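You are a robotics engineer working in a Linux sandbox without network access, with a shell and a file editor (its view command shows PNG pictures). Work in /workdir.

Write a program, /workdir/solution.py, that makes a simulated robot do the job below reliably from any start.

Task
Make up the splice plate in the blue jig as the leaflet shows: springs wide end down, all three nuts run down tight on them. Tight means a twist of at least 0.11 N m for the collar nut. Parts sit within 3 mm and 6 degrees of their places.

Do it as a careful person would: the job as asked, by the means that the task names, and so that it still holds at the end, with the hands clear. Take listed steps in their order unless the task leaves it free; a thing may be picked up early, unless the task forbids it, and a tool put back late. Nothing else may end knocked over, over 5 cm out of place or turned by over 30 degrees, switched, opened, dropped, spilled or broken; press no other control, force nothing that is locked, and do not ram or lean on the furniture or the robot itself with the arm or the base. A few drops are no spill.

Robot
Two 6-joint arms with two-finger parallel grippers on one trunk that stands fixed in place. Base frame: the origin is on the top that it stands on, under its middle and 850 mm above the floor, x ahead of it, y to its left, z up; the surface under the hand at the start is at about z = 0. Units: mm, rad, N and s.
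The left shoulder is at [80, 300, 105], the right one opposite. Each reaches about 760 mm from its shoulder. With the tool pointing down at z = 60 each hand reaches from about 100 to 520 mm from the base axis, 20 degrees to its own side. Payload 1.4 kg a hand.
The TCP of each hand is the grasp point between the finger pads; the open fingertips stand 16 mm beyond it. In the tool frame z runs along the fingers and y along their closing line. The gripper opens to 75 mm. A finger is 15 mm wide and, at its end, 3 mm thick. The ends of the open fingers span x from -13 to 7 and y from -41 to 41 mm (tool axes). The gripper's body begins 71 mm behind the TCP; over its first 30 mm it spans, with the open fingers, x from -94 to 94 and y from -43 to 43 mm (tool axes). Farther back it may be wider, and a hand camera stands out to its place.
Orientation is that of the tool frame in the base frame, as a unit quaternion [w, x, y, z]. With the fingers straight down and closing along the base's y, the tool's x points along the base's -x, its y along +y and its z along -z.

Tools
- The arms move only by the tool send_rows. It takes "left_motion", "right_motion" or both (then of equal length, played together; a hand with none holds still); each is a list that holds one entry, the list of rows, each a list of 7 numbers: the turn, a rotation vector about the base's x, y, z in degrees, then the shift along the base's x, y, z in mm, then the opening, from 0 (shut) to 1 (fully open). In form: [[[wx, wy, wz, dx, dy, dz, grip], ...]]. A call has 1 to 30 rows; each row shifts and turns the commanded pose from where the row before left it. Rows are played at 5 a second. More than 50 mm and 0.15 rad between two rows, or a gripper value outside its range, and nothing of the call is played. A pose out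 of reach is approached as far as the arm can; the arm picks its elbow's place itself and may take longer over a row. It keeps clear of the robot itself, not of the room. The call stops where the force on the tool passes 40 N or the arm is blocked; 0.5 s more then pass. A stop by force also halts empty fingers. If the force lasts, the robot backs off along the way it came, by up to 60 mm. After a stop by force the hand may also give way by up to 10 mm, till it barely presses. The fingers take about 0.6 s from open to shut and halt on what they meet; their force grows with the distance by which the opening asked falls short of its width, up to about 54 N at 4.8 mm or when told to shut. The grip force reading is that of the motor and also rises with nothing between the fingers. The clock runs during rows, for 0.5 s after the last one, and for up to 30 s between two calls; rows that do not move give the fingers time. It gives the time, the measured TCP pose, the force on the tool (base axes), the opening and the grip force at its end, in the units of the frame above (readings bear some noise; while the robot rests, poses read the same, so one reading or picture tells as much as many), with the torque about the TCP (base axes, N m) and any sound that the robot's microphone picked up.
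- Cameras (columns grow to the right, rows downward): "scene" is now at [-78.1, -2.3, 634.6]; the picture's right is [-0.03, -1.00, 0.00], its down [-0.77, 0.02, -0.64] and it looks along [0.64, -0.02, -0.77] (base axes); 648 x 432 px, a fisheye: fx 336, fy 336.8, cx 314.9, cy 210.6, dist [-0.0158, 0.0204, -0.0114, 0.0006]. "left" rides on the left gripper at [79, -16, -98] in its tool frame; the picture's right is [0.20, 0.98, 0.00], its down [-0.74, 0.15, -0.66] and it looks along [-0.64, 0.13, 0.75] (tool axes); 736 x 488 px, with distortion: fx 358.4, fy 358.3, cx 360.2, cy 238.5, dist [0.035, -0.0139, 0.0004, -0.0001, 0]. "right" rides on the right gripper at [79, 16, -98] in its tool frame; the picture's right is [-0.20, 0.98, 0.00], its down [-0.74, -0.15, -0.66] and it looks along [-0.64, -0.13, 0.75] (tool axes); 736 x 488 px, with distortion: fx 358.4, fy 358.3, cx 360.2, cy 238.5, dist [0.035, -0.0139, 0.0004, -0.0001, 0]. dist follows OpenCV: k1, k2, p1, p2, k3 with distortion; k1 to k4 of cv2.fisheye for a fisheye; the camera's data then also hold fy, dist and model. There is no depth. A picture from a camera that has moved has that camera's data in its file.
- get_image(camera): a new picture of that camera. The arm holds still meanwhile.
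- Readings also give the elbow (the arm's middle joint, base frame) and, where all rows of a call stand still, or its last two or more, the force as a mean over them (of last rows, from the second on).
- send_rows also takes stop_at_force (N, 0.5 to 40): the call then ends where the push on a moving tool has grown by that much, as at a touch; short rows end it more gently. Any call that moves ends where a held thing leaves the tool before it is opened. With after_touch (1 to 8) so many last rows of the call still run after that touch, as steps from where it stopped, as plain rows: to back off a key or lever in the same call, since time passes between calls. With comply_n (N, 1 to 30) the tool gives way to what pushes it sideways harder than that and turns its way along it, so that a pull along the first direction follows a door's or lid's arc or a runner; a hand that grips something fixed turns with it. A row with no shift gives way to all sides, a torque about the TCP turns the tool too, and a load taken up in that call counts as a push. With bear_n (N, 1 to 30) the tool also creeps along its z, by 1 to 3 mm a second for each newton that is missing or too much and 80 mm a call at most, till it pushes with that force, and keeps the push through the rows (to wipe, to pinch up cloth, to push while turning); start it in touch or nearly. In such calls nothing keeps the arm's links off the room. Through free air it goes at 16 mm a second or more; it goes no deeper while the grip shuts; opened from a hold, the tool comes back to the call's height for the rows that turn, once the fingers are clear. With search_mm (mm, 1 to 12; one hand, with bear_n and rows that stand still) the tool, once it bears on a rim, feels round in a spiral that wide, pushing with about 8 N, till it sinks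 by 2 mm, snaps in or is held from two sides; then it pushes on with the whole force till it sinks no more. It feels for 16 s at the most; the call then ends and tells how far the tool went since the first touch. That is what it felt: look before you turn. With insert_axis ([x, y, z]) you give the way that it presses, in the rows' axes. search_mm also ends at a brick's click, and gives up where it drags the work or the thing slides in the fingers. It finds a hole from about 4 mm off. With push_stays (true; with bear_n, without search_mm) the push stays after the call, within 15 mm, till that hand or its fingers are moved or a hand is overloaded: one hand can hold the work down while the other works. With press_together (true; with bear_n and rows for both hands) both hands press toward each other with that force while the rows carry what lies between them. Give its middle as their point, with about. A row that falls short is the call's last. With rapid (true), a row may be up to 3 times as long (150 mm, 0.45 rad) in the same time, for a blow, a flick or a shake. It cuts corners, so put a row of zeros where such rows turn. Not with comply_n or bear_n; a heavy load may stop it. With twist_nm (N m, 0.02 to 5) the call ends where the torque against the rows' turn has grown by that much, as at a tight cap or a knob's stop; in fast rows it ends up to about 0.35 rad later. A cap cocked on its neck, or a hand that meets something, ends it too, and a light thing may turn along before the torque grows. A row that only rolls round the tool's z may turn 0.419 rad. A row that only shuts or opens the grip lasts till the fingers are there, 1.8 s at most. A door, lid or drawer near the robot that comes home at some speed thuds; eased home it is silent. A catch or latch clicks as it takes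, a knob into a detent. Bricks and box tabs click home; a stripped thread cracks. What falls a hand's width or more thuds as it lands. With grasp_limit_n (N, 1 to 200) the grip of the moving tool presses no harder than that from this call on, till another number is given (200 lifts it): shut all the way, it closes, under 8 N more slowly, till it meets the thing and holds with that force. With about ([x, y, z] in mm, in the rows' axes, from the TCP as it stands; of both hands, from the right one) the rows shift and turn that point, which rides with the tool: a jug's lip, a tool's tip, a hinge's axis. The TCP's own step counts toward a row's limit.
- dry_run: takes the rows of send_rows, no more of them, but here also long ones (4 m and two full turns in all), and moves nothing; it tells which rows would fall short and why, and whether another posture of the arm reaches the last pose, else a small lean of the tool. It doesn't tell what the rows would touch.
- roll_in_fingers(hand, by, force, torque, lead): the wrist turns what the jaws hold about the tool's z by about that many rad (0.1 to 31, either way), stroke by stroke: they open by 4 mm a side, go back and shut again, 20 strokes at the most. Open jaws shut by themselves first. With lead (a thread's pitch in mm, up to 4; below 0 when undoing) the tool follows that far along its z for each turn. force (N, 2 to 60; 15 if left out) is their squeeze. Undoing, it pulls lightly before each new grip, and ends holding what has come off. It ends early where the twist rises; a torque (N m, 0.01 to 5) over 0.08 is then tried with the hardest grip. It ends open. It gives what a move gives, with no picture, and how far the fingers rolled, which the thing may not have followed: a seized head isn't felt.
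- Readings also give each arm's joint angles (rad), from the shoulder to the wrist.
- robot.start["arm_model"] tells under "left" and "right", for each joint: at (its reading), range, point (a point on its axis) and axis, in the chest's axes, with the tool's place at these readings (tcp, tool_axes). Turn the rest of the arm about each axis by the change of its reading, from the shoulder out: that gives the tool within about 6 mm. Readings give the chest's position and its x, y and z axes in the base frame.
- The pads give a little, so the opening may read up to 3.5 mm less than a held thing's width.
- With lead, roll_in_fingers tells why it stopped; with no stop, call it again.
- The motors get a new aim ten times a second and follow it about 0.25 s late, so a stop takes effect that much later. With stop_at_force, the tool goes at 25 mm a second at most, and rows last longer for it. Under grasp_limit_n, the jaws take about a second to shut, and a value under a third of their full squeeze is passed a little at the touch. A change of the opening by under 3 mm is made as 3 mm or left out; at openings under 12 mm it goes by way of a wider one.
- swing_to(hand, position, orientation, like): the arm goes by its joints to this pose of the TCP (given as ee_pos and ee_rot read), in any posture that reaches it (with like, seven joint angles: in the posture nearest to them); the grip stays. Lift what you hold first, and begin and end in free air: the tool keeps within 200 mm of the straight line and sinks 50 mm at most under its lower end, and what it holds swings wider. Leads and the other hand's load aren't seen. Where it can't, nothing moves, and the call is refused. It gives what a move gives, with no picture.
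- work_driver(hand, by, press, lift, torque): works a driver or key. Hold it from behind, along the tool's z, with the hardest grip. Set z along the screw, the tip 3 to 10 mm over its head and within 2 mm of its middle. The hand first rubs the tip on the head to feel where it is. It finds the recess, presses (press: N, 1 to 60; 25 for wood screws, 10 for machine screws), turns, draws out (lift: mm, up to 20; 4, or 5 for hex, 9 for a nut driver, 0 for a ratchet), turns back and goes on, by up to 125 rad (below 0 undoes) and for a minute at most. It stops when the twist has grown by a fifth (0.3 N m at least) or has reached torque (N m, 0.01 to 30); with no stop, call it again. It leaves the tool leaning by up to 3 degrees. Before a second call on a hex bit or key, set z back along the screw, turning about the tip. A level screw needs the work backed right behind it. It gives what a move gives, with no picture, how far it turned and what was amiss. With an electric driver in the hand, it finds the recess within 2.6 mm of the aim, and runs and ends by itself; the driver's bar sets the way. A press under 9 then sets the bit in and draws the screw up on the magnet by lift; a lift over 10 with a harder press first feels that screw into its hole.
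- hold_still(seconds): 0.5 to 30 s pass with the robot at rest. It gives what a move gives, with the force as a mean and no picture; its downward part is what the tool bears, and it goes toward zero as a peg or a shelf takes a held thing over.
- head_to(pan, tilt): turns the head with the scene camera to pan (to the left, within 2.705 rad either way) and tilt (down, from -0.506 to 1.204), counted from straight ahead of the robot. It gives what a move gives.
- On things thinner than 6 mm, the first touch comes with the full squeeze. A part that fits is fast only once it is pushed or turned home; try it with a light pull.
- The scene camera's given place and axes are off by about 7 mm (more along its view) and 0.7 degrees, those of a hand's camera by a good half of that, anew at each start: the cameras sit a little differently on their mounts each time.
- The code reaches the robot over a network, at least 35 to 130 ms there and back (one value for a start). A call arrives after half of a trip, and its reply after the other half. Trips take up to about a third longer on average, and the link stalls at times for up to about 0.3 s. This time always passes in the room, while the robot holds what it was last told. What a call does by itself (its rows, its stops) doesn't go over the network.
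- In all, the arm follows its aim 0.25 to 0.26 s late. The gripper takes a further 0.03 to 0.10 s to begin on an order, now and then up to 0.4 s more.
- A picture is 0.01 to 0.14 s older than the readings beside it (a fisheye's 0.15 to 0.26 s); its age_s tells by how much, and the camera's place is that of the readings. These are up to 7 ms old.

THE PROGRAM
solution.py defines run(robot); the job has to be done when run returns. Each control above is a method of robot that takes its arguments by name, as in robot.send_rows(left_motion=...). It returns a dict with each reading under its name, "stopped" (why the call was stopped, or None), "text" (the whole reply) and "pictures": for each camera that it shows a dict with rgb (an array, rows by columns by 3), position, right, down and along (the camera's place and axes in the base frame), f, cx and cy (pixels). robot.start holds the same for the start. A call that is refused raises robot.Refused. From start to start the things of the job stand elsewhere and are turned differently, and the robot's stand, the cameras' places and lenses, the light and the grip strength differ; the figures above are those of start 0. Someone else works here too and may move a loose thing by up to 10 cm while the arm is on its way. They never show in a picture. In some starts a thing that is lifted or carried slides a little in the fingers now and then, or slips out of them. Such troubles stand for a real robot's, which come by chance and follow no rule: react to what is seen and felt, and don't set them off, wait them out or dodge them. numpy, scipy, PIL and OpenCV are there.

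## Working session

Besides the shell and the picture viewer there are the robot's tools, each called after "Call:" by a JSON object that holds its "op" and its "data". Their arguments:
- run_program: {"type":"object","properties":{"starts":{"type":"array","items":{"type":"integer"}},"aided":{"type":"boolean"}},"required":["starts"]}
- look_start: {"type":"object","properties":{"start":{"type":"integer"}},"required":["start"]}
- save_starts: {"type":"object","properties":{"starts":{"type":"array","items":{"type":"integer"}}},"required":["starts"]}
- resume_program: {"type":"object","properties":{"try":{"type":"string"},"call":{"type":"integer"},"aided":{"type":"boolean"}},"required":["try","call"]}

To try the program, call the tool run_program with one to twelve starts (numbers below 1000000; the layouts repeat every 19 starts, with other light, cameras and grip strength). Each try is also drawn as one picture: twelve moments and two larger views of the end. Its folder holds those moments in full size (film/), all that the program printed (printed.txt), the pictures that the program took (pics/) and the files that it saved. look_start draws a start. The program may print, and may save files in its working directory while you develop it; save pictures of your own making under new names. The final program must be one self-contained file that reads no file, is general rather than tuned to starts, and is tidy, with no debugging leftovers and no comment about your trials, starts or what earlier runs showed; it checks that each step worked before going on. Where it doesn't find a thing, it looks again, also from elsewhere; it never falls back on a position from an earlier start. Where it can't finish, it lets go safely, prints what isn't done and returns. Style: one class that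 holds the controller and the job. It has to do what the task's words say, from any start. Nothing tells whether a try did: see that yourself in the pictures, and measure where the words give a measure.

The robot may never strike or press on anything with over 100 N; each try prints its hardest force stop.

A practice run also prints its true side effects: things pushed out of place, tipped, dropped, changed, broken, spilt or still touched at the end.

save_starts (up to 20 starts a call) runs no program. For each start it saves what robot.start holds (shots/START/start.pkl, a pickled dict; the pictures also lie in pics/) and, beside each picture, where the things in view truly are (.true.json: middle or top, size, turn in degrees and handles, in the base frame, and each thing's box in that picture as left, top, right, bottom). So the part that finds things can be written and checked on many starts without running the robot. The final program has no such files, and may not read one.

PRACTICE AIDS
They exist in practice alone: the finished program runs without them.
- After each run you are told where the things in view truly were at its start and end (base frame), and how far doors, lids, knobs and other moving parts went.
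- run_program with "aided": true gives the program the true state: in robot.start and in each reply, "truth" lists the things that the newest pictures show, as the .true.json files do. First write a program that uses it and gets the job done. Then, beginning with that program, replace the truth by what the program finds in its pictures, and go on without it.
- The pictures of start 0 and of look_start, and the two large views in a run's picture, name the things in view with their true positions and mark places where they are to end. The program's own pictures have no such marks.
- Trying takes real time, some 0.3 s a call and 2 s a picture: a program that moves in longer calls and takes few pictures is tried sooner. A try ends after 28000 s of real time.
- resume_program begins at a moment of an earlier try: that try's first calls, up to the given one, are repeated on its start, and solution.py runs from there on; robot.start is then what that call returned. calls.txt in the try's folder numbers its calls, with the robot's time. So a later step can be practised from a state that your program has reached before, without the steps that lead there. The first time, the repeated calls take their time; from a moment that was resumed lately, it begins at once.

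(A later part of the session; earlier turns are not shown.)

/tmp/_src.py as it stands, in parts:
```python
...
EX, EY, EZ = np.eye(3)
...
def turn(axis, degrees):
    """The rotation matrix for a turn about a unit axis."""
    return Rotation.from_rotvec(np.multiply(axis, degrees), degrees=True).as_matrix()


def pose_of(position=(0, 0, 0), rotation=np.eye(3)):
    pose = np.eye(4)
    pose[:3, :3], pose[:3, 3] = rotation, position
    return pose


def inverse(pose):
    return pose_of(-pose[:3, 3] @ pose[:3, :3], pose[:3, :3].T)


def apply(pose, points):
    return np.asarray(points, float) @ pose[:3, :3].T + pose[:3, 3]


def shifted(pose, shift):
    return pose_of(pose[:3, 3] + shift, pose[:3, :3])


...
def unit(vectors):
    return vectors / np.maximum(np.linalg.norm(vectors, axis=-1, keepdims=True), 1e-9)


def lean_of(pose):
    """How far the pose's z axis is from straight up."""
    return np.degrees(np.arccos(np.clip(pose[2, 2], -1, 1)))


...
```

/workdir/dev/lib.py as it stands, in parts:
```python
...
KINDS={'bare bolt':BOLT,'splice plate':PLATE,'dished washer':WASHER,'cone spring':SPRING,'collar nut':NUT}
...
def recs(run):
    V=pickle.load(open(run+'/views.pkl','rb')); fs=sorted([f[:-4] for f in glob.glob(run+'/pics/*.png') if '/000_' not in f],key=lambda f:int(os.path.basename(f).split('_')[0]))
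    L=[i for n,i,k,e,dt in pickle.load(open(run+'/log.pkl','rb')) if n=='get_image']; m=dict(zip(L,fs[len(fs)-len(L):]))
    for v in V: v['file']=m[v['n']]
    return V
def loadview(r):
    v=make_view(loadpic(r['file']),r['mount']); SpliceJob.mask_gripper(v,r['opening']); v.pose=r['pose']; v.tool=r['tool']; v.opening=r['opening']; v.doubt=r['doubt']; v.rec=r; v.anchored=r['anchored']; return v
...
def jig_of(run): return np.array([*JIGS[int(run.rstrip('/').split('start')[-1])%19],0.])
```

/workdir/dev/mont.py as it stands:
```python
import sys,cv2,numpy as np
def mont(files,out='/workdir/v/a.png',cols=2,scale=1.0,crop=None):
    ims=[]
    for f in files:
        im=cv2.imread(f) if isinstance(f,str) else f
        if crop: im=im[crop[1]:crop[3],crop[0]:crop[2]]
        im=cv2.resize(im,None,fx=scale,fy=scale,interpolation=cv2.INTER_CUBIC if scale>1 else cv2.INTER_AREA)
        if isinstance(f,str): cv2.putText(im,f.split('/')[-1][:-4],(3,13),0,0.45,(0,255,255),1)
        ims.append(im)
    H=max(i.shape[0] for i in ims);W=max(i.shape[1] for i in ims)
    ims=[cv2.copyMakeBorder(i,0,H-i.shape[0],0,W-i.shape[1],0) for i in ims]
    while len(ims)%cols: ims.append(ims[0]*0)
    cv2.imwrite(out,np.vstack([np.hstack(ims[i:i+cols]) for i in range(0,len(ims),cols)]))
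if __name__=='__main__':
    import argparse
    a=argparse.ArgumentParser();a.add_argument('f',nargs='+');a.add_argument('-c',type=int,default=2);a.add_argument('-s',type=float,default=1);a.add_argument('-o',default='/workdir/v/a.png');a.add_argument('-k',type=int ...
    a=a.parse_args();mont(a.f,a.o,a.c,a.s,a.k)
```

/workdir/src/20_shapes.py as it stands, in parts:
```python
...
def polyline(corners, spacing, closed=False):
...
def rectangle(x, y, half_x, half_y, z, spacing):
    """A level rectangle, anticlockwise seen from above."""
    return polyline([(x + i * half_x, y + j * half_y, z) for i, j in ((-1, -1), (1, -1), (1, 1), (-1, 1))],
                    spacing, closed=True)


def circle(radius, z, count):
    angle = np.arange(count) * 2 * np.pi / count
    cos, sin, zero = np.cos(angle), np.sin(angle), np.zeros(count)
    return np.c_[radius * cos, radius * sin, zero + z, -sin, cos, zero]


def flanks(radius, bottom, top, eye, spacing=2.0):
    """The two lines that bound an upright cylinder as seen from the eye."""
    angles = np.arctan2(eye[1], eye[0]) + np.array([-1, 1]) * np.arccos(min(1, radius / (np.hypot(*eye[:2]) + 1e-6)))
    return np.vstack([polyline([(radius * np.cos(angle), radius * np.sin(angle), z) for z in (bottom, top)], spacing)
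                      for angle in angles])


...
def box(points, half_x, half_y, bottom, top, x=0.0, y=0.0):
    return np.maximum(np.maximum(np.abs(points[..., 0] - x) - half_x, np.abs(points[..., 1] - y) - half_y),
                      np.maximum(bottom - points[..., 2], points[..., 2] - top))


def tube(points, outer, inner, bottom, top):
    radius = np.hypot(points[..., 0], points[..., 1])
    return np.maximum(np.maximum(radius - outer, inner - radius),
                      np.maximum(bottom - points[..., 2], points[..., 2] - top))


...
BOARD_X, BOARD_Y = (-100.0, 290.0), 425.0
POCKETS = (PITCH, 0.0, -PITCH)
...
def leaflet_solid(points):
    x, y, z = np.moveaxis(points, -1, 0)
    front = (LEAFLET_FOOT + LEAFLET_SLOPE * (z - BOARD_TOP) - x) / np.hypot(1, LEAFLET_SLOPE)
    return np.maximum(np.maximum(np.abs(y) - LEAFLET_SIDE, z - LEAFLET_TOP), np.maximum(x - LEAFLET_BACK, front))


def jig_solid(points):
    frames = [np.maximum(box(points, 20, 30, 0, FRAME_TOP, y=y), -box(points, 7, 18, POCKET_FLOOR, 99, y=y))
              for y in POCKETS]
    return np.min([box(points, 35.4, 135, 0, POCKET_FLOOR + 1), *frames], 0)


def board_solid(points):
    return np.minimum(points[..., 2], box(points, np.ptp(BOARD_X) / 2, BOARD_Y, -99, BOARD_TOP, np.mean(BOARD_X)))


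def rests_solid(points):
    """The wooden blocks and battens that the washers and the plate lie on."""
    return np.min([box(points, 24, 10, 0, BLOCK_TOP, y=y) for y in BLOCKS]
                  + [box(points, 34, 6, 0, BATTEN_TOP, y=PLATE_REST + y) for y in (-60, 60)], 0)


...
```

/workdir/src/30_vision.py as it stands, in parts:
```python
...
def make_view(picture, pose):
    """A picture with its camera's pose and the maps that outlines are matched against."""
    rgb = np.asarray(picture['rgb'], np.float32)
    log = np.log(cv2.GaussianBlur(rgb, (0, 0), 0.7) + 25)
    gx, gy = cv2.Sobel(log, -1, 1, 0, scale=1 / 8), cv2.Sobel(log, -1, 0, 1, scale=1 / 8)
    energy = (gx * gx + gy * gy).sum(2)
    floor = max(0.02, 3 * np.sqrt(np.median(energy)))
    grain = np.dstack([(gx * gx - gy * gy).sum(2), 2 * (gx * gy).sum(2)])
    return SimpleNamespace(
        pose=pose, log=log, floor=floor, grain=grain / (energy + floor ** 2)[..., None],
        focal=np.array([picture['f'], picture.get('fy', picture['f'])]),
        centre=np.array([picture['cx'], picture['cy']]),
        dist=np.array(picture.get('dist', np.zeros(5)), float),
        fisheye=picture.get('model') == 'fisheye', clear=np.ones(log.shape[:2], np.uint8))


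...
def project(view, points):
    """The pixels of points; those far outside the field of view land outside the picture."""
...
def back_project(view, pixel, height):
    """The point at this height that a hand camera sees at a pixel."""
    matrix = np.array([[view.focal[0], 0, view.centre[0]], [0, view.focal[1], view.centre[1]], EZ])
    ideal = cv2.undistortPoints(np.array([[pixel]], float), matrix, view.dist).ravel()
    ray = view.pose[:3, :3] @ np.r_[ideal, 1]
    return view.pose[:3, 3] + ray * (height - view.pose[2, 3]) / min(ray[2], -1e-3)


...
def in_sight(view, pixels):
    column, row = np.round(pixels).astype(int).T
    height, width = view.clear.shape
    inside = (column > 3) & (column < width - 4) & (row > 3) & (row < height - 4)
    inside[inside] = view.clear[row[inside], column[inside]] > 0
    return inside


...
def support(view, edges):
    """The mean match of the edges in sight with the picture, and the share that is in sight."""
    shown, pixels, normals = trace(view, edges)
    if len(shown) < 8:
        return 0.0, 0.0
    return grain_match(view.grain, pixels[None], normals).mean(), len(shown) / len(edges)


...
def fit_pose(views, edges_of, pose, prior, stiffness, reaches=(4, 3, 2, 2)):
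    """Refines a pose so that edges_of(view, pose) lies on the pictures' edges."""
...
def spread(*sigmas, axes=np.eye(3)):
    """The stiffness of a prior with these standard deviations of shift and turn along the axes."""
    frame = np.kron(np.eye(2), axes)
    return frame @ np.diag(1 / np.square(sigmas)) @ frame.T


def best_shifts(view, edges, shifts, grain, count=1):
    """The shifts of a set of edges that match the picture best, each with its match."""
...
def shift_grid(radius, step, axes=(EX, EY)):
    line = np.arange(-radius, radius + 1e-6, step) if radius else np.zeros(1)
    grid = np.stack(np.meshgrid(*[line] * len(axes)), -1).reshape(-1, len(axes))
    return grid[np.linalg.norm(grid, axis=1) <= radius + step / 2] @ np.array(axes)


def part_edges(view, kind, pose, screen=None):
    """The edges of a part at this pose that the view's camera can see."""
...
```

View /workdir/v/a.png

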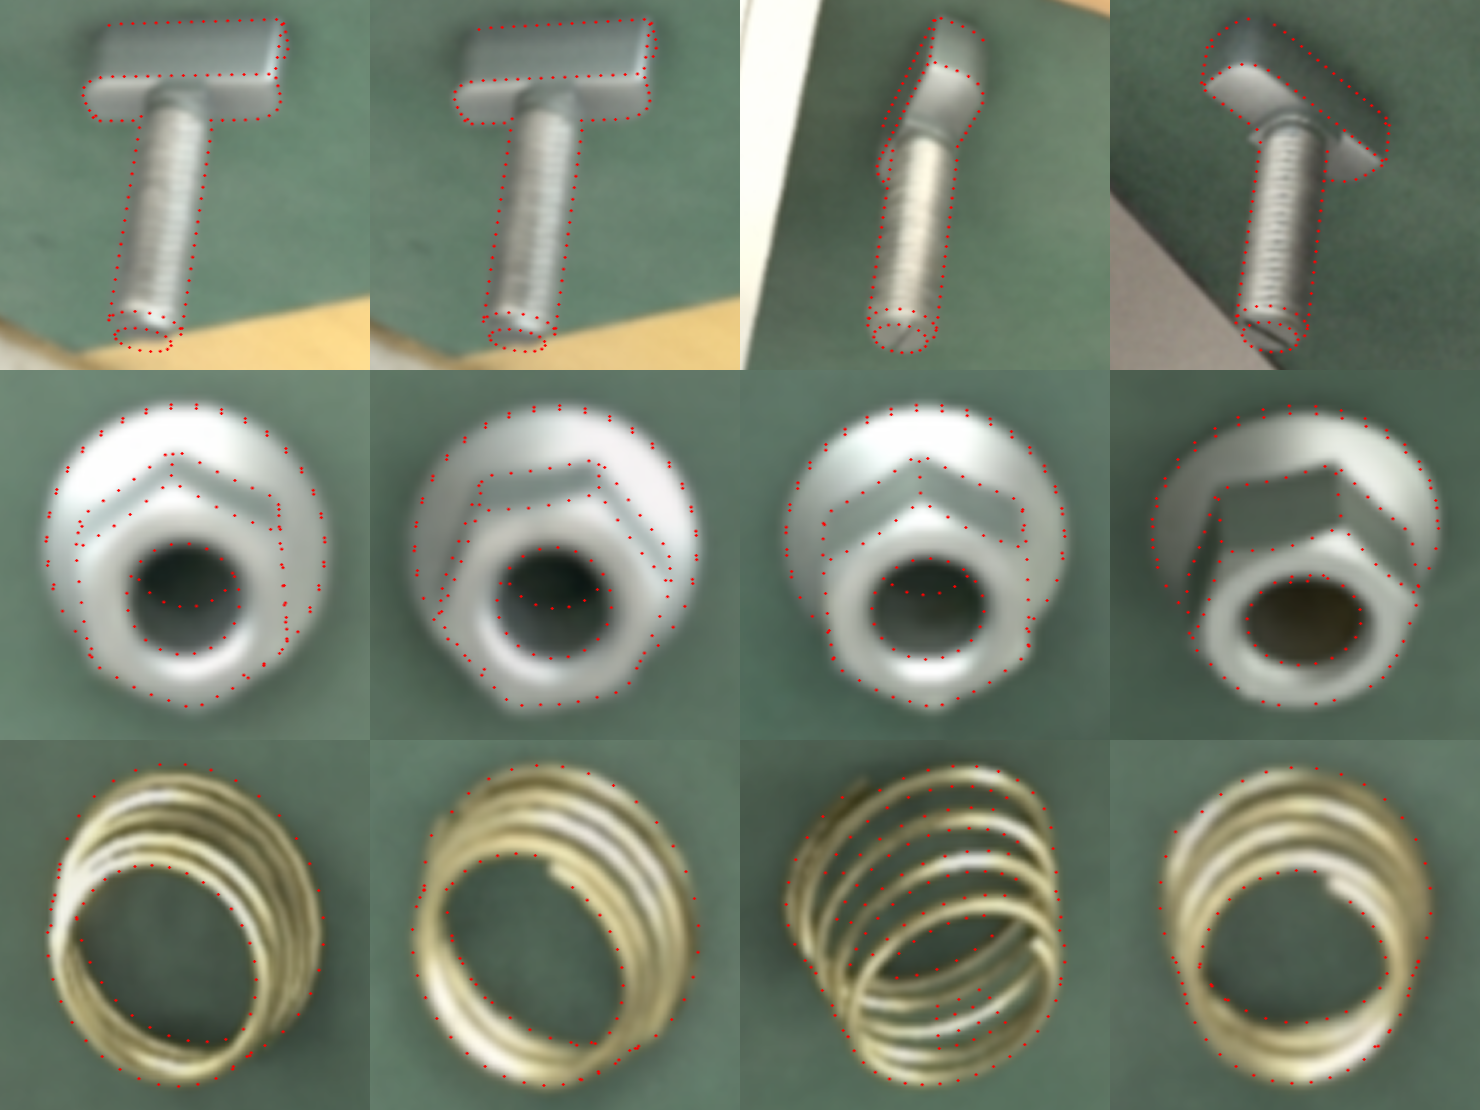

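```bash
cd /workdir; cat > src/25_parts.py <<'EOF'
# The parts. Each has its origin in the middle of its underside and its z axis upward when it is set in.

def bolt_solid(points):
    return np.minimum(box(points, 16, 5.8, 0, 9.5), tube(points, np.minimum(5.8, 56 - points[..., 2]), -9, 0, 52))


def bolt_edges(eye):
    arc = np.radians(np.linspace(180, 90, 5))
    half = np.vstack([np.c_[6 * np.cos(arc) - 11, 6 * np.sin(arc)], (17, 6)])
    edges = [polyline(np.c_[np.vstack([half, -half]), np.full(12, z)], 2, closed=True) for z in (0, 9.5)]
    edges += [polyline([(*corner, 0), (*corner, 9.5)], 2) for corner in (half[-1], -half[-1])]
    return np.vstack(edges + [flanks(5.9, 13, 50, eye), circle(5.9, 49.9, 16), circle(4.6, 52, 16)])


def plate_solid(points):
    holes = np.min([box(points, 9.2, 6.55, -9, 15, x) for x in POCKETS], 0)
    return np.maximum(box(points, 125, 24, 0, 6), -holes)


def plate_edges(_eye):
    return np.vstack([rectangle(0, 0, 125, 24, z, 4) for z in (0, 6)]
                     + [rectangle(x, 0, 9.2, 6.55, z, 2) for x in POCKETS for z in (0, 6)])


def washer_solid(points):
    return tube(points, 17.9, 8.2, 0, 2.6)


def washer_edges(_eye):
    return np.vstack([circle(17.9, 0, 44), circle(17.9, 3, 44), circle(8.2, 0, 28), circle(8.2, 2.4, 28)])


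def spring_solid(points):
    return tube(points, 16 - 0.18 * points[..., 2], 13.6 - 0.18 * points[..., 2], 0, 22)


def spring_edges(eye):
    """Those borders of the coil's wire that stand out against the background."""
    turns = np.linspace(0, 4.78, 330)
    radius, z = np.interp(turns, [0, 4.78], [15.05, 10.6]), np.interp(turns, [0.72, 4.06], [1.1, 21.2])
    wire = np.c_[radius * np.cos(2 * np.pi * turns), radius * np.sin(2 * np.pi * turns), z]
    rays, along = unit(wire - eye), unit(wire[2::2] - wire[:-2:2])
    aside = unit(np.cross(along, rays[1:-1:2]))
    points, along, aside = np.tile(wire[1:-1:2], (2, 1)), np.tile(along, (2, 1)), np.vstack([aside, -aside])
    nearest = np.minimum((unit(points + 1.8 * aside - eye) @ rays.T).max(1), 1)
    free = np.sqrt(2 - 2 * nearest) * np.linalg.norm(points - eye, axis=1) > 1.6
    return np.c_[points + aside, along][free]


def nut_solid(points):
    z = points[..., 2]
    flats = np.abs(points[..., :2] @ [[0, 0.866, 0.866], [1, 0.5, -0.5]]).max(-1) - 9
    bore = np.interp(z, [0, 1, 11.7, 13], [6.2, 5, 5, 6.2])
    return np.minimum(tube(points, np.interp(z, [1, 4.2], [13, 9]), bore, 0, 4.2),
                      np.maximum(flats, tube(points, 22 - np.maximum(z, 11.6), bore, 0, 13)))


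def nut_edges(_eye):
    rim = circle(1, 0, 12)[:, :2] * np.tile([10.4, 9.0], 6)[:, None]
    edges = [polyline(np.c_[rim, np.tile(z, 6)], 2, closed=True) for z in ((3.6, 4.2), (11.6, 12.75))]
    edges += [polyline([(*corner, 3.6), (*corner, 11.6)], 2.5) for corner in rim[::2]]
    return np.vstack(edges + [circle(13, 0, 36), circle(13, 1.1, 36), circle(5.05, 11.7, 20), circle(5.05, 1.3, 20)])


def attitudes(*families):
    """The ways a part may lie, from (tilt, step between the tilt's directions, turns about its own axis)."""
    return [[turn(EZ, direction) @ turn(EX, tilt) @ turn(EZ, own) for direction in range(0, 360, step) for own in turns]
            for tilt, step, turns in families]


BOLT = SimpleNamespace(
    name='bolt', solid=bolt_solid, edges=bolt_edges, radius=18, height=52,
    attitudes=attitudes((0, 360, range(0, 180, 12)), (90, 12, [0]), (72, 20, [0]), (108, 20, [0])))
PLATE = SimpleNamespace(
    name='plate', solid=plate_solid, edges=plate_edges, radius=127, height=6,
    attitudes=attitudes((0, 360, range(70, 111, 2))))
WASHER = SimpleNamespace(
    name='washer', solid=washer_solid, edges=washer_edges, radius=18, height=3,
    attitudes=attitudes((0, 360, [0]), (22, 40, [0])))
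SPRING = SimpleNamespace(
    name='spring', solid=spring_solid, edges=spring_edges, radius=16, height=22,
    attitudes=attitudes((0, 45, [0]), (30, 30, [0, 120, 240]), (102, 20, [0, 180]), (180, 60, [0])))
NUT = SimpleNamespace(
    name='nut', solid=nut_solid, edges=nut_edges, radius=13, height=13,
    attitudes=attitudes((0, 360, [0, 15, 30, 45]), (37, 30, [0, 30]), (180, 360, [0, 20, 40]), (110, 15, [0]), (145, 40, [0])))


def middle(kind, pose):
    return apply(pose, EZ * kind.height / 2)


def lowest(kind, pose):
    """The height of a part's lowest point."""
    return apply(pose, kind.edges(EX * 999)[:, :3])[:, 2].min()


EOF
cat > src/35_recognise.py <<'EOF'
def busy_spots(view):
    """Points on or about the board where the picture has edges in all directions, as round a part."""
    grain = view.grain * view.clear[..., None]
    busy = (cv2.GaussianBlur(np.linalg.norm(grain, axis=2), (0, 0), 9)
            - np.linalg.norm(cv2.GaussianBlur(grain, (0, 0), 9), axis=2))
    rows, columns = np.nonzero((busy > 0.1) & (busy == cv2.dilate(busy, np.ones((25, 25)))))
    spots = [back_project(view, pixel, 20.0) for pixel in zip(columns, rows)]
    eye = view.pose[:3, 3]
    return [spot for spot in spots if np.linalg.norm(spot - eye) < 400 and about_board(spot) < 0
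            and leaflet_solid(np.linspace(spot, eye, 20)).min() > 0]


def resting(view, kind, rotation, spot, ground):
    """The pose of a part that lies on the ground, with its middle where the camera sees the spot."""
    pose = pose_of((0, 0, 0), rotation)
    pose[2, 3] = ground - lowest(kind, pose)
    centre, ray = middle(kind, pose), spot - view.pose[:3, 3]
    return shifted(pose, spot + ray * (centre[2] - spot[2]) / ray[2] - centre)


def refined(view, kind, pose, sigmas, screen=None, axes=np.eye(3)):
    """A part fitted to the picture from a near pose, with how well it matches (1 at best)."""
    centre = pose_of(EZ * kind.height / 2)

    def edges_of(_view, centred):
        return part_edges(view, kind, centred @ inverse(centre), screen)

    pose = fit_pose([view], edges_of, pose @ centre, pose @ centre, spread(*sigmas, axes=axes))
    match, share = support(view, edges_of(view, pose))
    return SimpleNamespace(kind=kind, pose=pose @ inverse(centre), match=match, share=share)


def matches(view, kind, poses, shifts, screen=None):
    """Each pose at the one of these shifts that suits the picture best, the best first."""
    found = [(match, shifted(pose, shift)) for pose in poses
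             for match, shift in best_shifts(view, part_edges(view, kind, pose, screen), shifts, view.soft_grain)]
    return [pose for _, pose in sorted(found, key=lambda item: -item[0])]


def recognise(view, spot, kinds, grounds, reach=22):
    """The part of one of these kinds that lies at a spot in the picture, in whatever way."""
    best = SimpleNamespace(kind=None, match=0.0)
    for family in range(max(len(kind.attitudes) for kind in kinds)):
        for kind in kinds:
            if family >= len(kind.attitudes) or best.match > 0.8:
                continue
            poses = [resting(view, kind, rotation, spot, grounds[0]) for rotation in kind.attitudes[family]]
            for rough in matches(view, kind, poses, shift_grid(reach, 1.5))[:2]:
                for ground in grounds:
                    pose = resting(view, kind, rough[:3, :3], middle(kind, rough), ground)
                    tilt = 0.5 if lean_of(pose) % 180 == 0 else 8
                    thing = refined(view, kind, pose, (3, 3, tilt / 4 + 0.7, tilt, tilt, 15))
                    thing.match *= min(1.0, thing.share + 0.25) * (0.95 if family else 1)
                    best = max(best, thing, key=lambda found: found.match)
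    return best


EOF
python - <<'EOF'
p='/workdir/src/30_vision.py'; s=open(p).read()
s=s.replace('''    grain = np.dstack([(gx * gx - gy * gy).sum(2), 2 * (gx * gy).sum(2)])
    return SimpleNamespace(
        pose=pose, log=log, floor=floor, grain=grain / (energy + floor ** 2)[..., None],
''','''    grain = np.dstack([(gx * gx - gy * gy).sum(2), 2 * (gx * gy).sum(2)]) / (energy + floor ** 2)[..., None]
    return SimpleNamespace(
        pose=pose, log=log, floor=floor, grain=grain, soft_grain=cv2.GaussianBlur(grain, (0, 0), 1.0),
''')
open(p,'w').write(s)
p='/workdir/src/20_shapes.py'; s=open(p).read()
s=s.replace('''def rests_solid(''','''def about_board(points):
    """The space over and round the board in which loose parts are looked for."""
    return box(points, np.ptp(BOARD_X) / 2 + 60, BOARD_Y + 90, -999, 999, np.mean(BOARD_X) - 20)


def rests_solid(''')
open(p,'w').write(s)
p='/workdir/src/60_plan.py'; s=open(p).read()
s=s.replace("""        x, y, z = np.moveaxis(points, -1, 0)
        outskirts = np.maximum(-box(points, np.ptp(BOARD_X) / 2 + 60, BOARD_Y + 90, -999, 999, np.mean(BOARD_X) - 20), z - 105)
""","""        outskirts = np.maximum(-about_board(points), points[..., 2] - 105)
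""")
open(p,'w').write(s)
EOF
cat > dev/det.py <<'EOF'
from lib import *
import time
def grounds(spot):
    pts=spot*[1,1,0]+shift_grid(24,12)+[0,0,6]; on=board_solid(pts)<0
    g=[12.]*int(on.any())+[0.]*int((~on).any())
    if (rests_solid(spot*[1,1,0]+shift_grid(12,6)+[0,0,16])<0).any(): g.append(21.)
    return g
for run in sys.argv[1:]:
    run='/workdir/runs/'+run; J=jig_of(run); out=[]; t0=time.time(); n=0
    for r in recs(run):
        if r['tag']=='cal': continue
        v=loadview(r); T=[t for t in r['truth'] if t['name'] in KINDS and t['name']!='splice plate']; hit=set()
        for sp in busy_spots(v):
            if jig_solid(sp*[1,1,0]+[0,0,5])<8: continue
            th=recognise(v,sp,[BOLT,NUT,SPRING,WASHER],grounds(sp)); n+=1
            if th.kind is None: continue
            c=middle(th.kind,th.pose); i=min(range(len(T)),key=lambda i:np.linalg.norm(T[i]['centre']-J-c)) if T else None
            e=np.linalg.norm(T[i]['centre']-J-c) if T else 99
            if e<30:
                t=T[i]; ok=KINDS[t['name']] is th.kind and abs(lean_of(th.pose)-t['tilt'])<12 and e<9
                out.append(('ok' if ok else 'BAD',th.kind.name,th.match,r['n'],t['name'],t['tilt'],round(lean_of(th.pose)),c-(T[i]['centre']-J),th.share,np.linalg.norm(c-v.pose[:3,3])))
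                if ok: hit.add(i)
            else: out.append(('none',th.kind.name,th.match,r['n'],c.round()))
        for i,t in enumerate(T):
            c=t['centre']-J
            if i not in hit and np.linalg.norm(c-v.pose[:3,3])<330 and in_sight(v,project(v,c+np.array([[0,0,0],[18,0,0],[-18,0,0],[0,18,0],[0,-18,0],[0,0,t['size'][2]/2]]))).all(): print('  MISS',r['n'],t['name'],c,t['tilt'])
    print(run,n,round(time.time()-t0),'s')
    for k in ('bolt','nut','spring','washer'): print(' ok',k,np.sort([o[2] for o in out if o[0]=='ok' and o[1]==k]).round(2))
    print(' none',[(o[1],round(float(o[2]),2),o[3],o[4][:2].tolist()) for o in sorted(out,key=lambda o:-o[2]) if o[0]=='none'][:5])
    for o in out:
        if o[0]=='BAD' and o[2]>.45: print('  ',o[1],'%.2f'%o[2],*o[3:8],'%.2f %.0f'%o[8:])
EOF
cd dev; (python det.py 009_start1 > /tmp/a.txt & python det.py 009_start18 > /tmp/b.txt; wait); cat /tmp/a.txt /tmp/b.txt
```

```text
  MISS 40 cone spring [ 115. -439.   17.] 27
  MISS 44 cone spring [ 115. -439.   17.] 27
  MISS 46 cone spring [ 115. -439.   17.] 27
/workdir/runs/009_start1 348 331 s
 ok bolt [0.45 0.46 0.49 0.5  0.51 0.52 0.53 0.59 0.59 0.59 0.61 0.62]
 ok nut [0.66 0.68 0.69 0.69 0.7  0.71 0.74 0.75 0.75 0.76 0.78 0.79 0.8  0.8  0.8  0.8  0.82 0.82 0.83 0.83 0.85 0.85 0.86 0.86 0.87 0.87]
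 ok spring [0.43 0.48 0.52 0.54 0.64 0.67 0.67 0.69 0.7  0.72 0.73 0.73 0.76 0.76 0.77 0.79 0.79 0.82 0.82 0.83 0.84 0.84 0.84 0.86]
 ok washer [0.68 0.79 0.8  0.8  0.8  0.8  0.8  0.81 0.83 0.83 0.83 0.83 0.84 0.84 0.84 0.85 0.87 0.87 0.87 0.87 0.88 0.88 0.88 0.88 0.9  0.9  0.9  0.9  0.9  0.9  0.9  0.9  0.9  0.9  0.9  0.9  0.9  0.9  0.92
 0.92 0.92 0.93 0.93 0.93 0.93 0.93]
 none [('washer', 0.74, 63, [308.0, 189.0]), ('bolt', 0.72, 56, [205.0, -216.0]), ('nut', 0.63, 44, [306.0, -371.0]), ('bolt', 0.61, 65, [210.0, 254.0]), ('nut', 0.6, 67, [19.0, 545.0])]
   spring 0.73 36 cone spring 0 0 [  3.58   3.41 -12.09] 0.53 254
   spring 0.58 36 dished washer 0 32 [-7.05  6.05 14.41] 0.52 267
   washer 0.76 36 dished washer 0 16 [ 1.88 -0.18 -3.48] 1.00 281
   spring 0.84 38 cone spring 0 0 [  6.29   7.37 -12.17] 0.94 313
   spring 0.81 38 cone spring 0 0 [  5.61   6.58 -12.  ] 0.91 312
   washer 0.88 38 dished washer 0 0 [ 9.21  1.82 -9.41] 1.00 325
   washer 0.66 40 dished washer 0 22 [ 0.34  0.12 -3.98] 0.47 245
   nut 0.50 40 dished washer 0 147 [-0.44 -5.6   8.29] 0.35 249
   washer 0.67 40 dished washer 0 22 [ 0.26  0.09 -3.83] 0.47 245
   washer 0.63 40 dished washer 0 0 [ 2.75  0.9  -9.43] 0.41 251
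   washer 0.68 40 dished washer 0 14 [ 1.39 -0.45 -2.68] 0.55 244
   washer 0.69 40 dished washer 0 23 [-1.14 -0.01 -1.48] 0.58 242
   spring 0.60 40 cone spring 27 104 [-6.32  2.11  8.15] 1.00 301
   spring 0.61 40 cone spring 27 105 [-6.06  1.88  7.82] 1.00 302
   spring 0.60 44 cone spring 27 0 [-5.87  1.92  5.96] 1.00 192
   spring 0.61 44 cone spring 27 0 [-5.84  1.92  5.96] 1.00 192
   spring 0.63 44 cone spring 27 0 [-5.83  1.61  5.84] 1.00 192
   nut 0.57 46 cone spring 27 180 [-6.55 -2.47  1.04] 1.00 195
   nut 0.57 46 cone spring 27 177 [ -2.48  -1.99 -10.45] 1.00 208
   spring 0.58 46 cone spring 27 29 [-5.04 -4.   10.58] 1.00 187
   washer 0.75 48 dished washer 0 12 [-2.44 -1.36 -2.58] 1.00 219
   spring 0.46 50 dished washer 0 0 [ 1.9   4.09 -0.1 ] 0.33 188
   spring 0.49 50 dished washer 0 0 [ 1.88  4.03 -0.11] 0.36 188
   washer 0.82 50 dished washer 0 20 [ 0.25  2.15 -3.69] 1.00 205
   washer 0.70 52 dished washer 0 0 [ 7.37 -4.22 -9.44] 0.81 284
   washer 0.82 54 dished washer 0 0 [ 4.44  2.25 -9.63] 0.87 224
   washer 0.74 56 dished washer 0 0 [ 1.57 -6.83 -9.58] 1.00 246
   washer 0.71 56 dished washer 0 0 [  0.54 -10.41  -9.38] 0.68 292
   washer 0.82 56 dished washer 0 0 [  2.69 -11.4   -9.47] 0.72 293
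   washer 0.82 56 dished washer 0 0 [  2.69 -11.41  -9.47] 0.72 293
   spring 0.69 58 dished washer 0 0 [ 0.68  4.99 -0.09] 0.68 181
   washer 0.64 58 dished washer 0 15 [ 0.06  1.01 -3.62] 0.43 184
   nut 0.49 58 cone spring 0 146 [ -7.59   8.12 -12.73] 0.64 229
   spring 0.69 58 dished washer 0 0 [ 1.15  4.85 -0.09] 0.68 181
  MISS 24 bare bolt [-88. 198.  38.] 0
  MISS 35 bare bolt [ 66. -41.  38.] 0
  MISS 63 bare bolt [144. 235.  38.] 0
/workdir/runs/009_start18 370 323 s
 ok bolt [0.54 0.57 0.62 0.63 0.63 0.65 0.7 ]
 ok nut [0.42 0.54 0.63 0.7  0.7  0.7  0.78 0.79 0.8  0.81 0.82 0.82 0.83 0.84 0.84 0.84 0.84 0.85 0.85 0.86 0.86 0.86 0.86 0.86 0.86 0.87 0.87 0.88 0.88 0.89 0.89]
 ok spring [0.6  0.61 0.62 0.63 0.64 0.65 0.66 0.67 0.68 0.68 0.68 0.69 0.77 0.78 0.8  0.83 0.83 0.86 0.86 0.88 0.88 0.88 0.88 0.9  0.91 0.91 0.92 0.92 0.92 0.93 0.93 0.93 0.93 0.93 0.93]
 ok washer [0.62 0.69 0.69 0.71 0.71 0.78 0.78 0.81 0.81 0.82 0.82 0.82 0.82 0.85 0.85 0.85 0.85 0.85 0.86 0.86 0.86 0.86 0.88 0.88 0.88 0.88 0.89 0.89 0.89 0.89 0.89 0.89 0.89 0.89 0.89 0.9  0.9  0.9  0.9
 0.9  0.9  0.9  0.9  0.9  0.9  0.9  0.9  0.9  0.9  0.9  0.9  0.9  0.9  0.9  0.9  0.9  0.92 0.92 0.92 0.92 0.92 0.92 0.95 0.95 0.95]
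 none [('washer', 0.75, 61, [291.0, 357.0]), ('washer', 0.74, 59, [303.0, -255.0]), ('washer', 0.73, 52, [153.0, -413.0]), ('washer', 0.72, 63, [107.0, 414.0]), ('washer', 0.69, 46, [186.0, -222.0])]
   nut 0.50 24 bare bolt 0 105 [-19.95   1.66 -15.76] 1.00 322
   spring 0.52 40 dished washer 0 0 [ 8.34 -1.1  -0.13] 0.71 241
   washer 0.86 40 dished washer 0 0 [ 3.08  2.25 -9.15] 1.00 290
   washer 0.53 40 dished washer 0 16 [-0.21 -4.4   5.46] 0.35 233
   washer 0.54 40 dished washer 0 18 [ 1.17 -3.06 -3.51] 0.37 242
   spring 0.58 40 cone spring 29 104 [-4.88 -1.15  8.84] 1.00 265
   spring 0.55 44 cone spring 29 104 [ 3.03 -4.75 -3.72] 1.00 206
   washer 0.75 48 dished washer 0 0 [ 4.12 -3.09 -9.5 ] 1.00 224
   washer 0.59 48 dished washer 0 0 [ 2.44 -7.01 -9.44] 1.00 255
   spring 0.59 50 dished washer 0 0 [ 1.72  4.7  -0.11] 0.44 185
   spring 0.64 50 dished washer 0 0 [0.85 3.38 8.87] 0.49 176
   washer 0.56 52 dished washer 0 20 [ 1.77 -1.75 -2.89] 0.40 198
   washer 0.58 52 dished washer 0 23 [ 1.77 -1.47 -2.32] 0.43 198
   washer 0.60 52 dished washer 0 0 [ 0.72 -5.12 -9.51] 0.39 206
   washer 0.75 52 dished washer 0 14 [ 2.02 -3.05 -3.19] 1.00 227
   washer 0.69 52 dished washer 0 0 [ 0.56 -9.6  -9.64] 1.00 236
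   washer 0.74 52 dished washer 0 0 [  1.89 -10.35  -9.64] 1.00 277
   nut 0.49 52 cone spring 29 41 [-8.58  4.09 -4.22] 0.86 307
   nut 0.60 52 collar nut 180 180 [-10.23  13.85  11.03] 1.00 360
   washer 0.84 54 dished washer 0 0 [-1.17  6.26 -9.76] 0.76 206
   bolt 0.58 57 cone spring 0 73 [ 0.58 18.56  1.64] 0.62 271
   washer 0.72 57 cone spring 29 30 [-5.69  6.5  -9.32] 1.00 390
   washer 0.54 59 dished washer 0 0 [  3.18 -10.4   -9.48] 0.36 246
   washer 0.54 59 dished washer 0 0 [  3.17 -10.38  -9.47] 0.36 246
   washer 0.54 59 dished washer 0 0 [  3.17 -10.38  -9.46] 0.36 246
   bolt 0.53 59 bare bolt 0 0 [ 8.62  9.56 -0.15] 1.00 252
   bolt 0.47 61 bare bolt 0 0 [ 21.26 -12.03   0.13] 1.00 221
```

```bash
cd /workdir; ls -la . src dev; wc -l src/*.py dev/*.py
```

```text
.:
total 88
drwxr-xr-x  9 agent agent  4096 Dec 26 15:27 .
drwxr-xr-x 22 root  root   4096 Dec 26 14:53 ..
drwxr-xr-x  2 agent agent  4096 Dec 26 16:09 dev
drwxr-xr-x  2 agent agent  4096 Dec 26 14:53 pics
drwxr-xr-x 20 agent agent  4096 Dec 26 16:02 runs
drwxr-xr-x 22 agent agent  4096 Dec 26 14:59 shots
-rw-r--r--  1 agent agent 48529 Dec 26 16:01 solution.py
drwxr-xr-x  2 agent agent  4096 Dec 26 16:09 src
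drwxr-xr-x  3 agent agent  4096 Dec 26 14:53 start0
drwxr-xr-x  2 agent agent  4096 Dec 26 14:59 v

dev:
total 580
drwxr-xr-x 2 agent agent   4096 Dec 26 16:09 .
drwxr-xr-x 9 agent agent   4096 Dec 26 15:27 ..
-rw-r--r-- 1 agent agent   1864 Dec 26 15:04 base0.py
-rwxr-xr-x 1 agent agent    305 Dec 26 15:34 build.sh
-rw-r--r-- 1 agent agent 489376 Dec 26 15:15 cal0.pkl
-rw-r--r-- 1 agent agent   4591 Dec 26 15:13 calib0.py
-rw-r--r-- 1 agent agent   1677 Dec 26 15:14 calib1.py
-rw-r--r-- 1 agent agent   2626 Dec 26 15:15 calib2.py
-rw-r--r-- 1 agent agent   2497 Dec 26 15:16 calib3.py
-rw-r--r-- 1 agent agent   1403 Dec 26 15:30 calib4.py
-rw-r--r-- 1 agent agent   2045 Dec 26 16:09 det.py
-rw-r--r-- 1 agent agent   2987 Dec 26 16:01 devjob.py
-rw-r--r-- 1 agent agent   3175 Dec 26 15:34 e1.py
-rw-r--r-- 1 agent agent   1569 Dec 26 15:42 e2.py
-rw-r--r-- 1 agent agent   3673 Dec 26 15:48 e3.py
-rw-r--r-- 1 agent agent   1746 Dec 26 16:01 e4.py
-rw-r--r-- 1 agent agent   1348 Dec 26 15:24 fing.py
-rw-r--r-- 1 agent agent   2520 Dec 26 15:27 fing2.py
-rw-r--r-- 1 agent agent   3338 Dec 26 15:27 fing3.py
-rw-r--r-- 1 agent agent   2631 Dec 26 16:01 lib.py
-rw-r--r-- 1 agent agent   1065 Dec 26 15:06 mont.py
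-rw-r--r-- 1 agent agent    929 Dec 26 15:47 plot.py
-rw-r--r-- 1 agent agent   2429 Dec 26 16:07 spring.py
-rw-r--r-- 1 agent agent   2429 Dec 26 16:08 tune.py
-rw-r--r-- 1 agent agent   1462 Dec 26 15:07 vis0.py

src:
total 68
drwxr-xr-x 2 agent agent  4096 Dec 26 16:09 .
drwxr-xr-x 9 agent agent  4096 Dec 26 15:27 ..
-rw-r--r-- 1 agent agent  2372 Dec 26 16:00 10_geometry.py
-rw-r--r-- 1 agent agent  7496 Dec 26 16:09 20_shapes.py
-rw-r--r-- 1 agent agent  4372 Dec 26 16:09 25_parts.py
-rw-r--r-- 1 agent agent 10266 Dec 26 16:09 30_vision.py
-rw-r--r-- 1 agent agent  3066 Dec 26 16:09 35_recognise.py
-rw-r--r-- 1 agent agent  3156 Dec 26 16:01 40_arm.py
-rw-r--r-- 1 agent agent  7174 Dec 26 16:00 50_job.py
-rw-r--r-- 1 agent agent  2429 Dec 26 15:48 55_motion.py
-rw-r--r-- 1 agent agent  7528 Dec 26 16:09 60_plan.py
   76 src/10_geometry.py
  163 src/20_shapes.py
   96 src/25_parts.py
  215 src/30_vision.py
   57 src/35_recognise.py
   66 src/40_arm.py
  132 src/50_job.py
   50 src/55_motion.py
  139 src/60_plan.py
   34 dev/base0.py
   88 dev/calib0.py
   32 dev/calib1.py
   40 dev/calib2.py
   40 dev/calib3.py
   23 dev/calib4.py
   31 dev/det.py
   52 dev/devjob.py
   43 dev/e1.py
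   31 dev/e2.py
   57 dev/e3.py
   23 dev/e4.py
   27 dev/fing.py
   44 dev/fing2.py
   56 dev/fing3.py
   37 dev/lib.py
   17 dev/mont.py
   11 dev/plot.py
   38 dev/spring.py
   46 dev/tune.py
   26 dev/vis0.py
 1790 total
```

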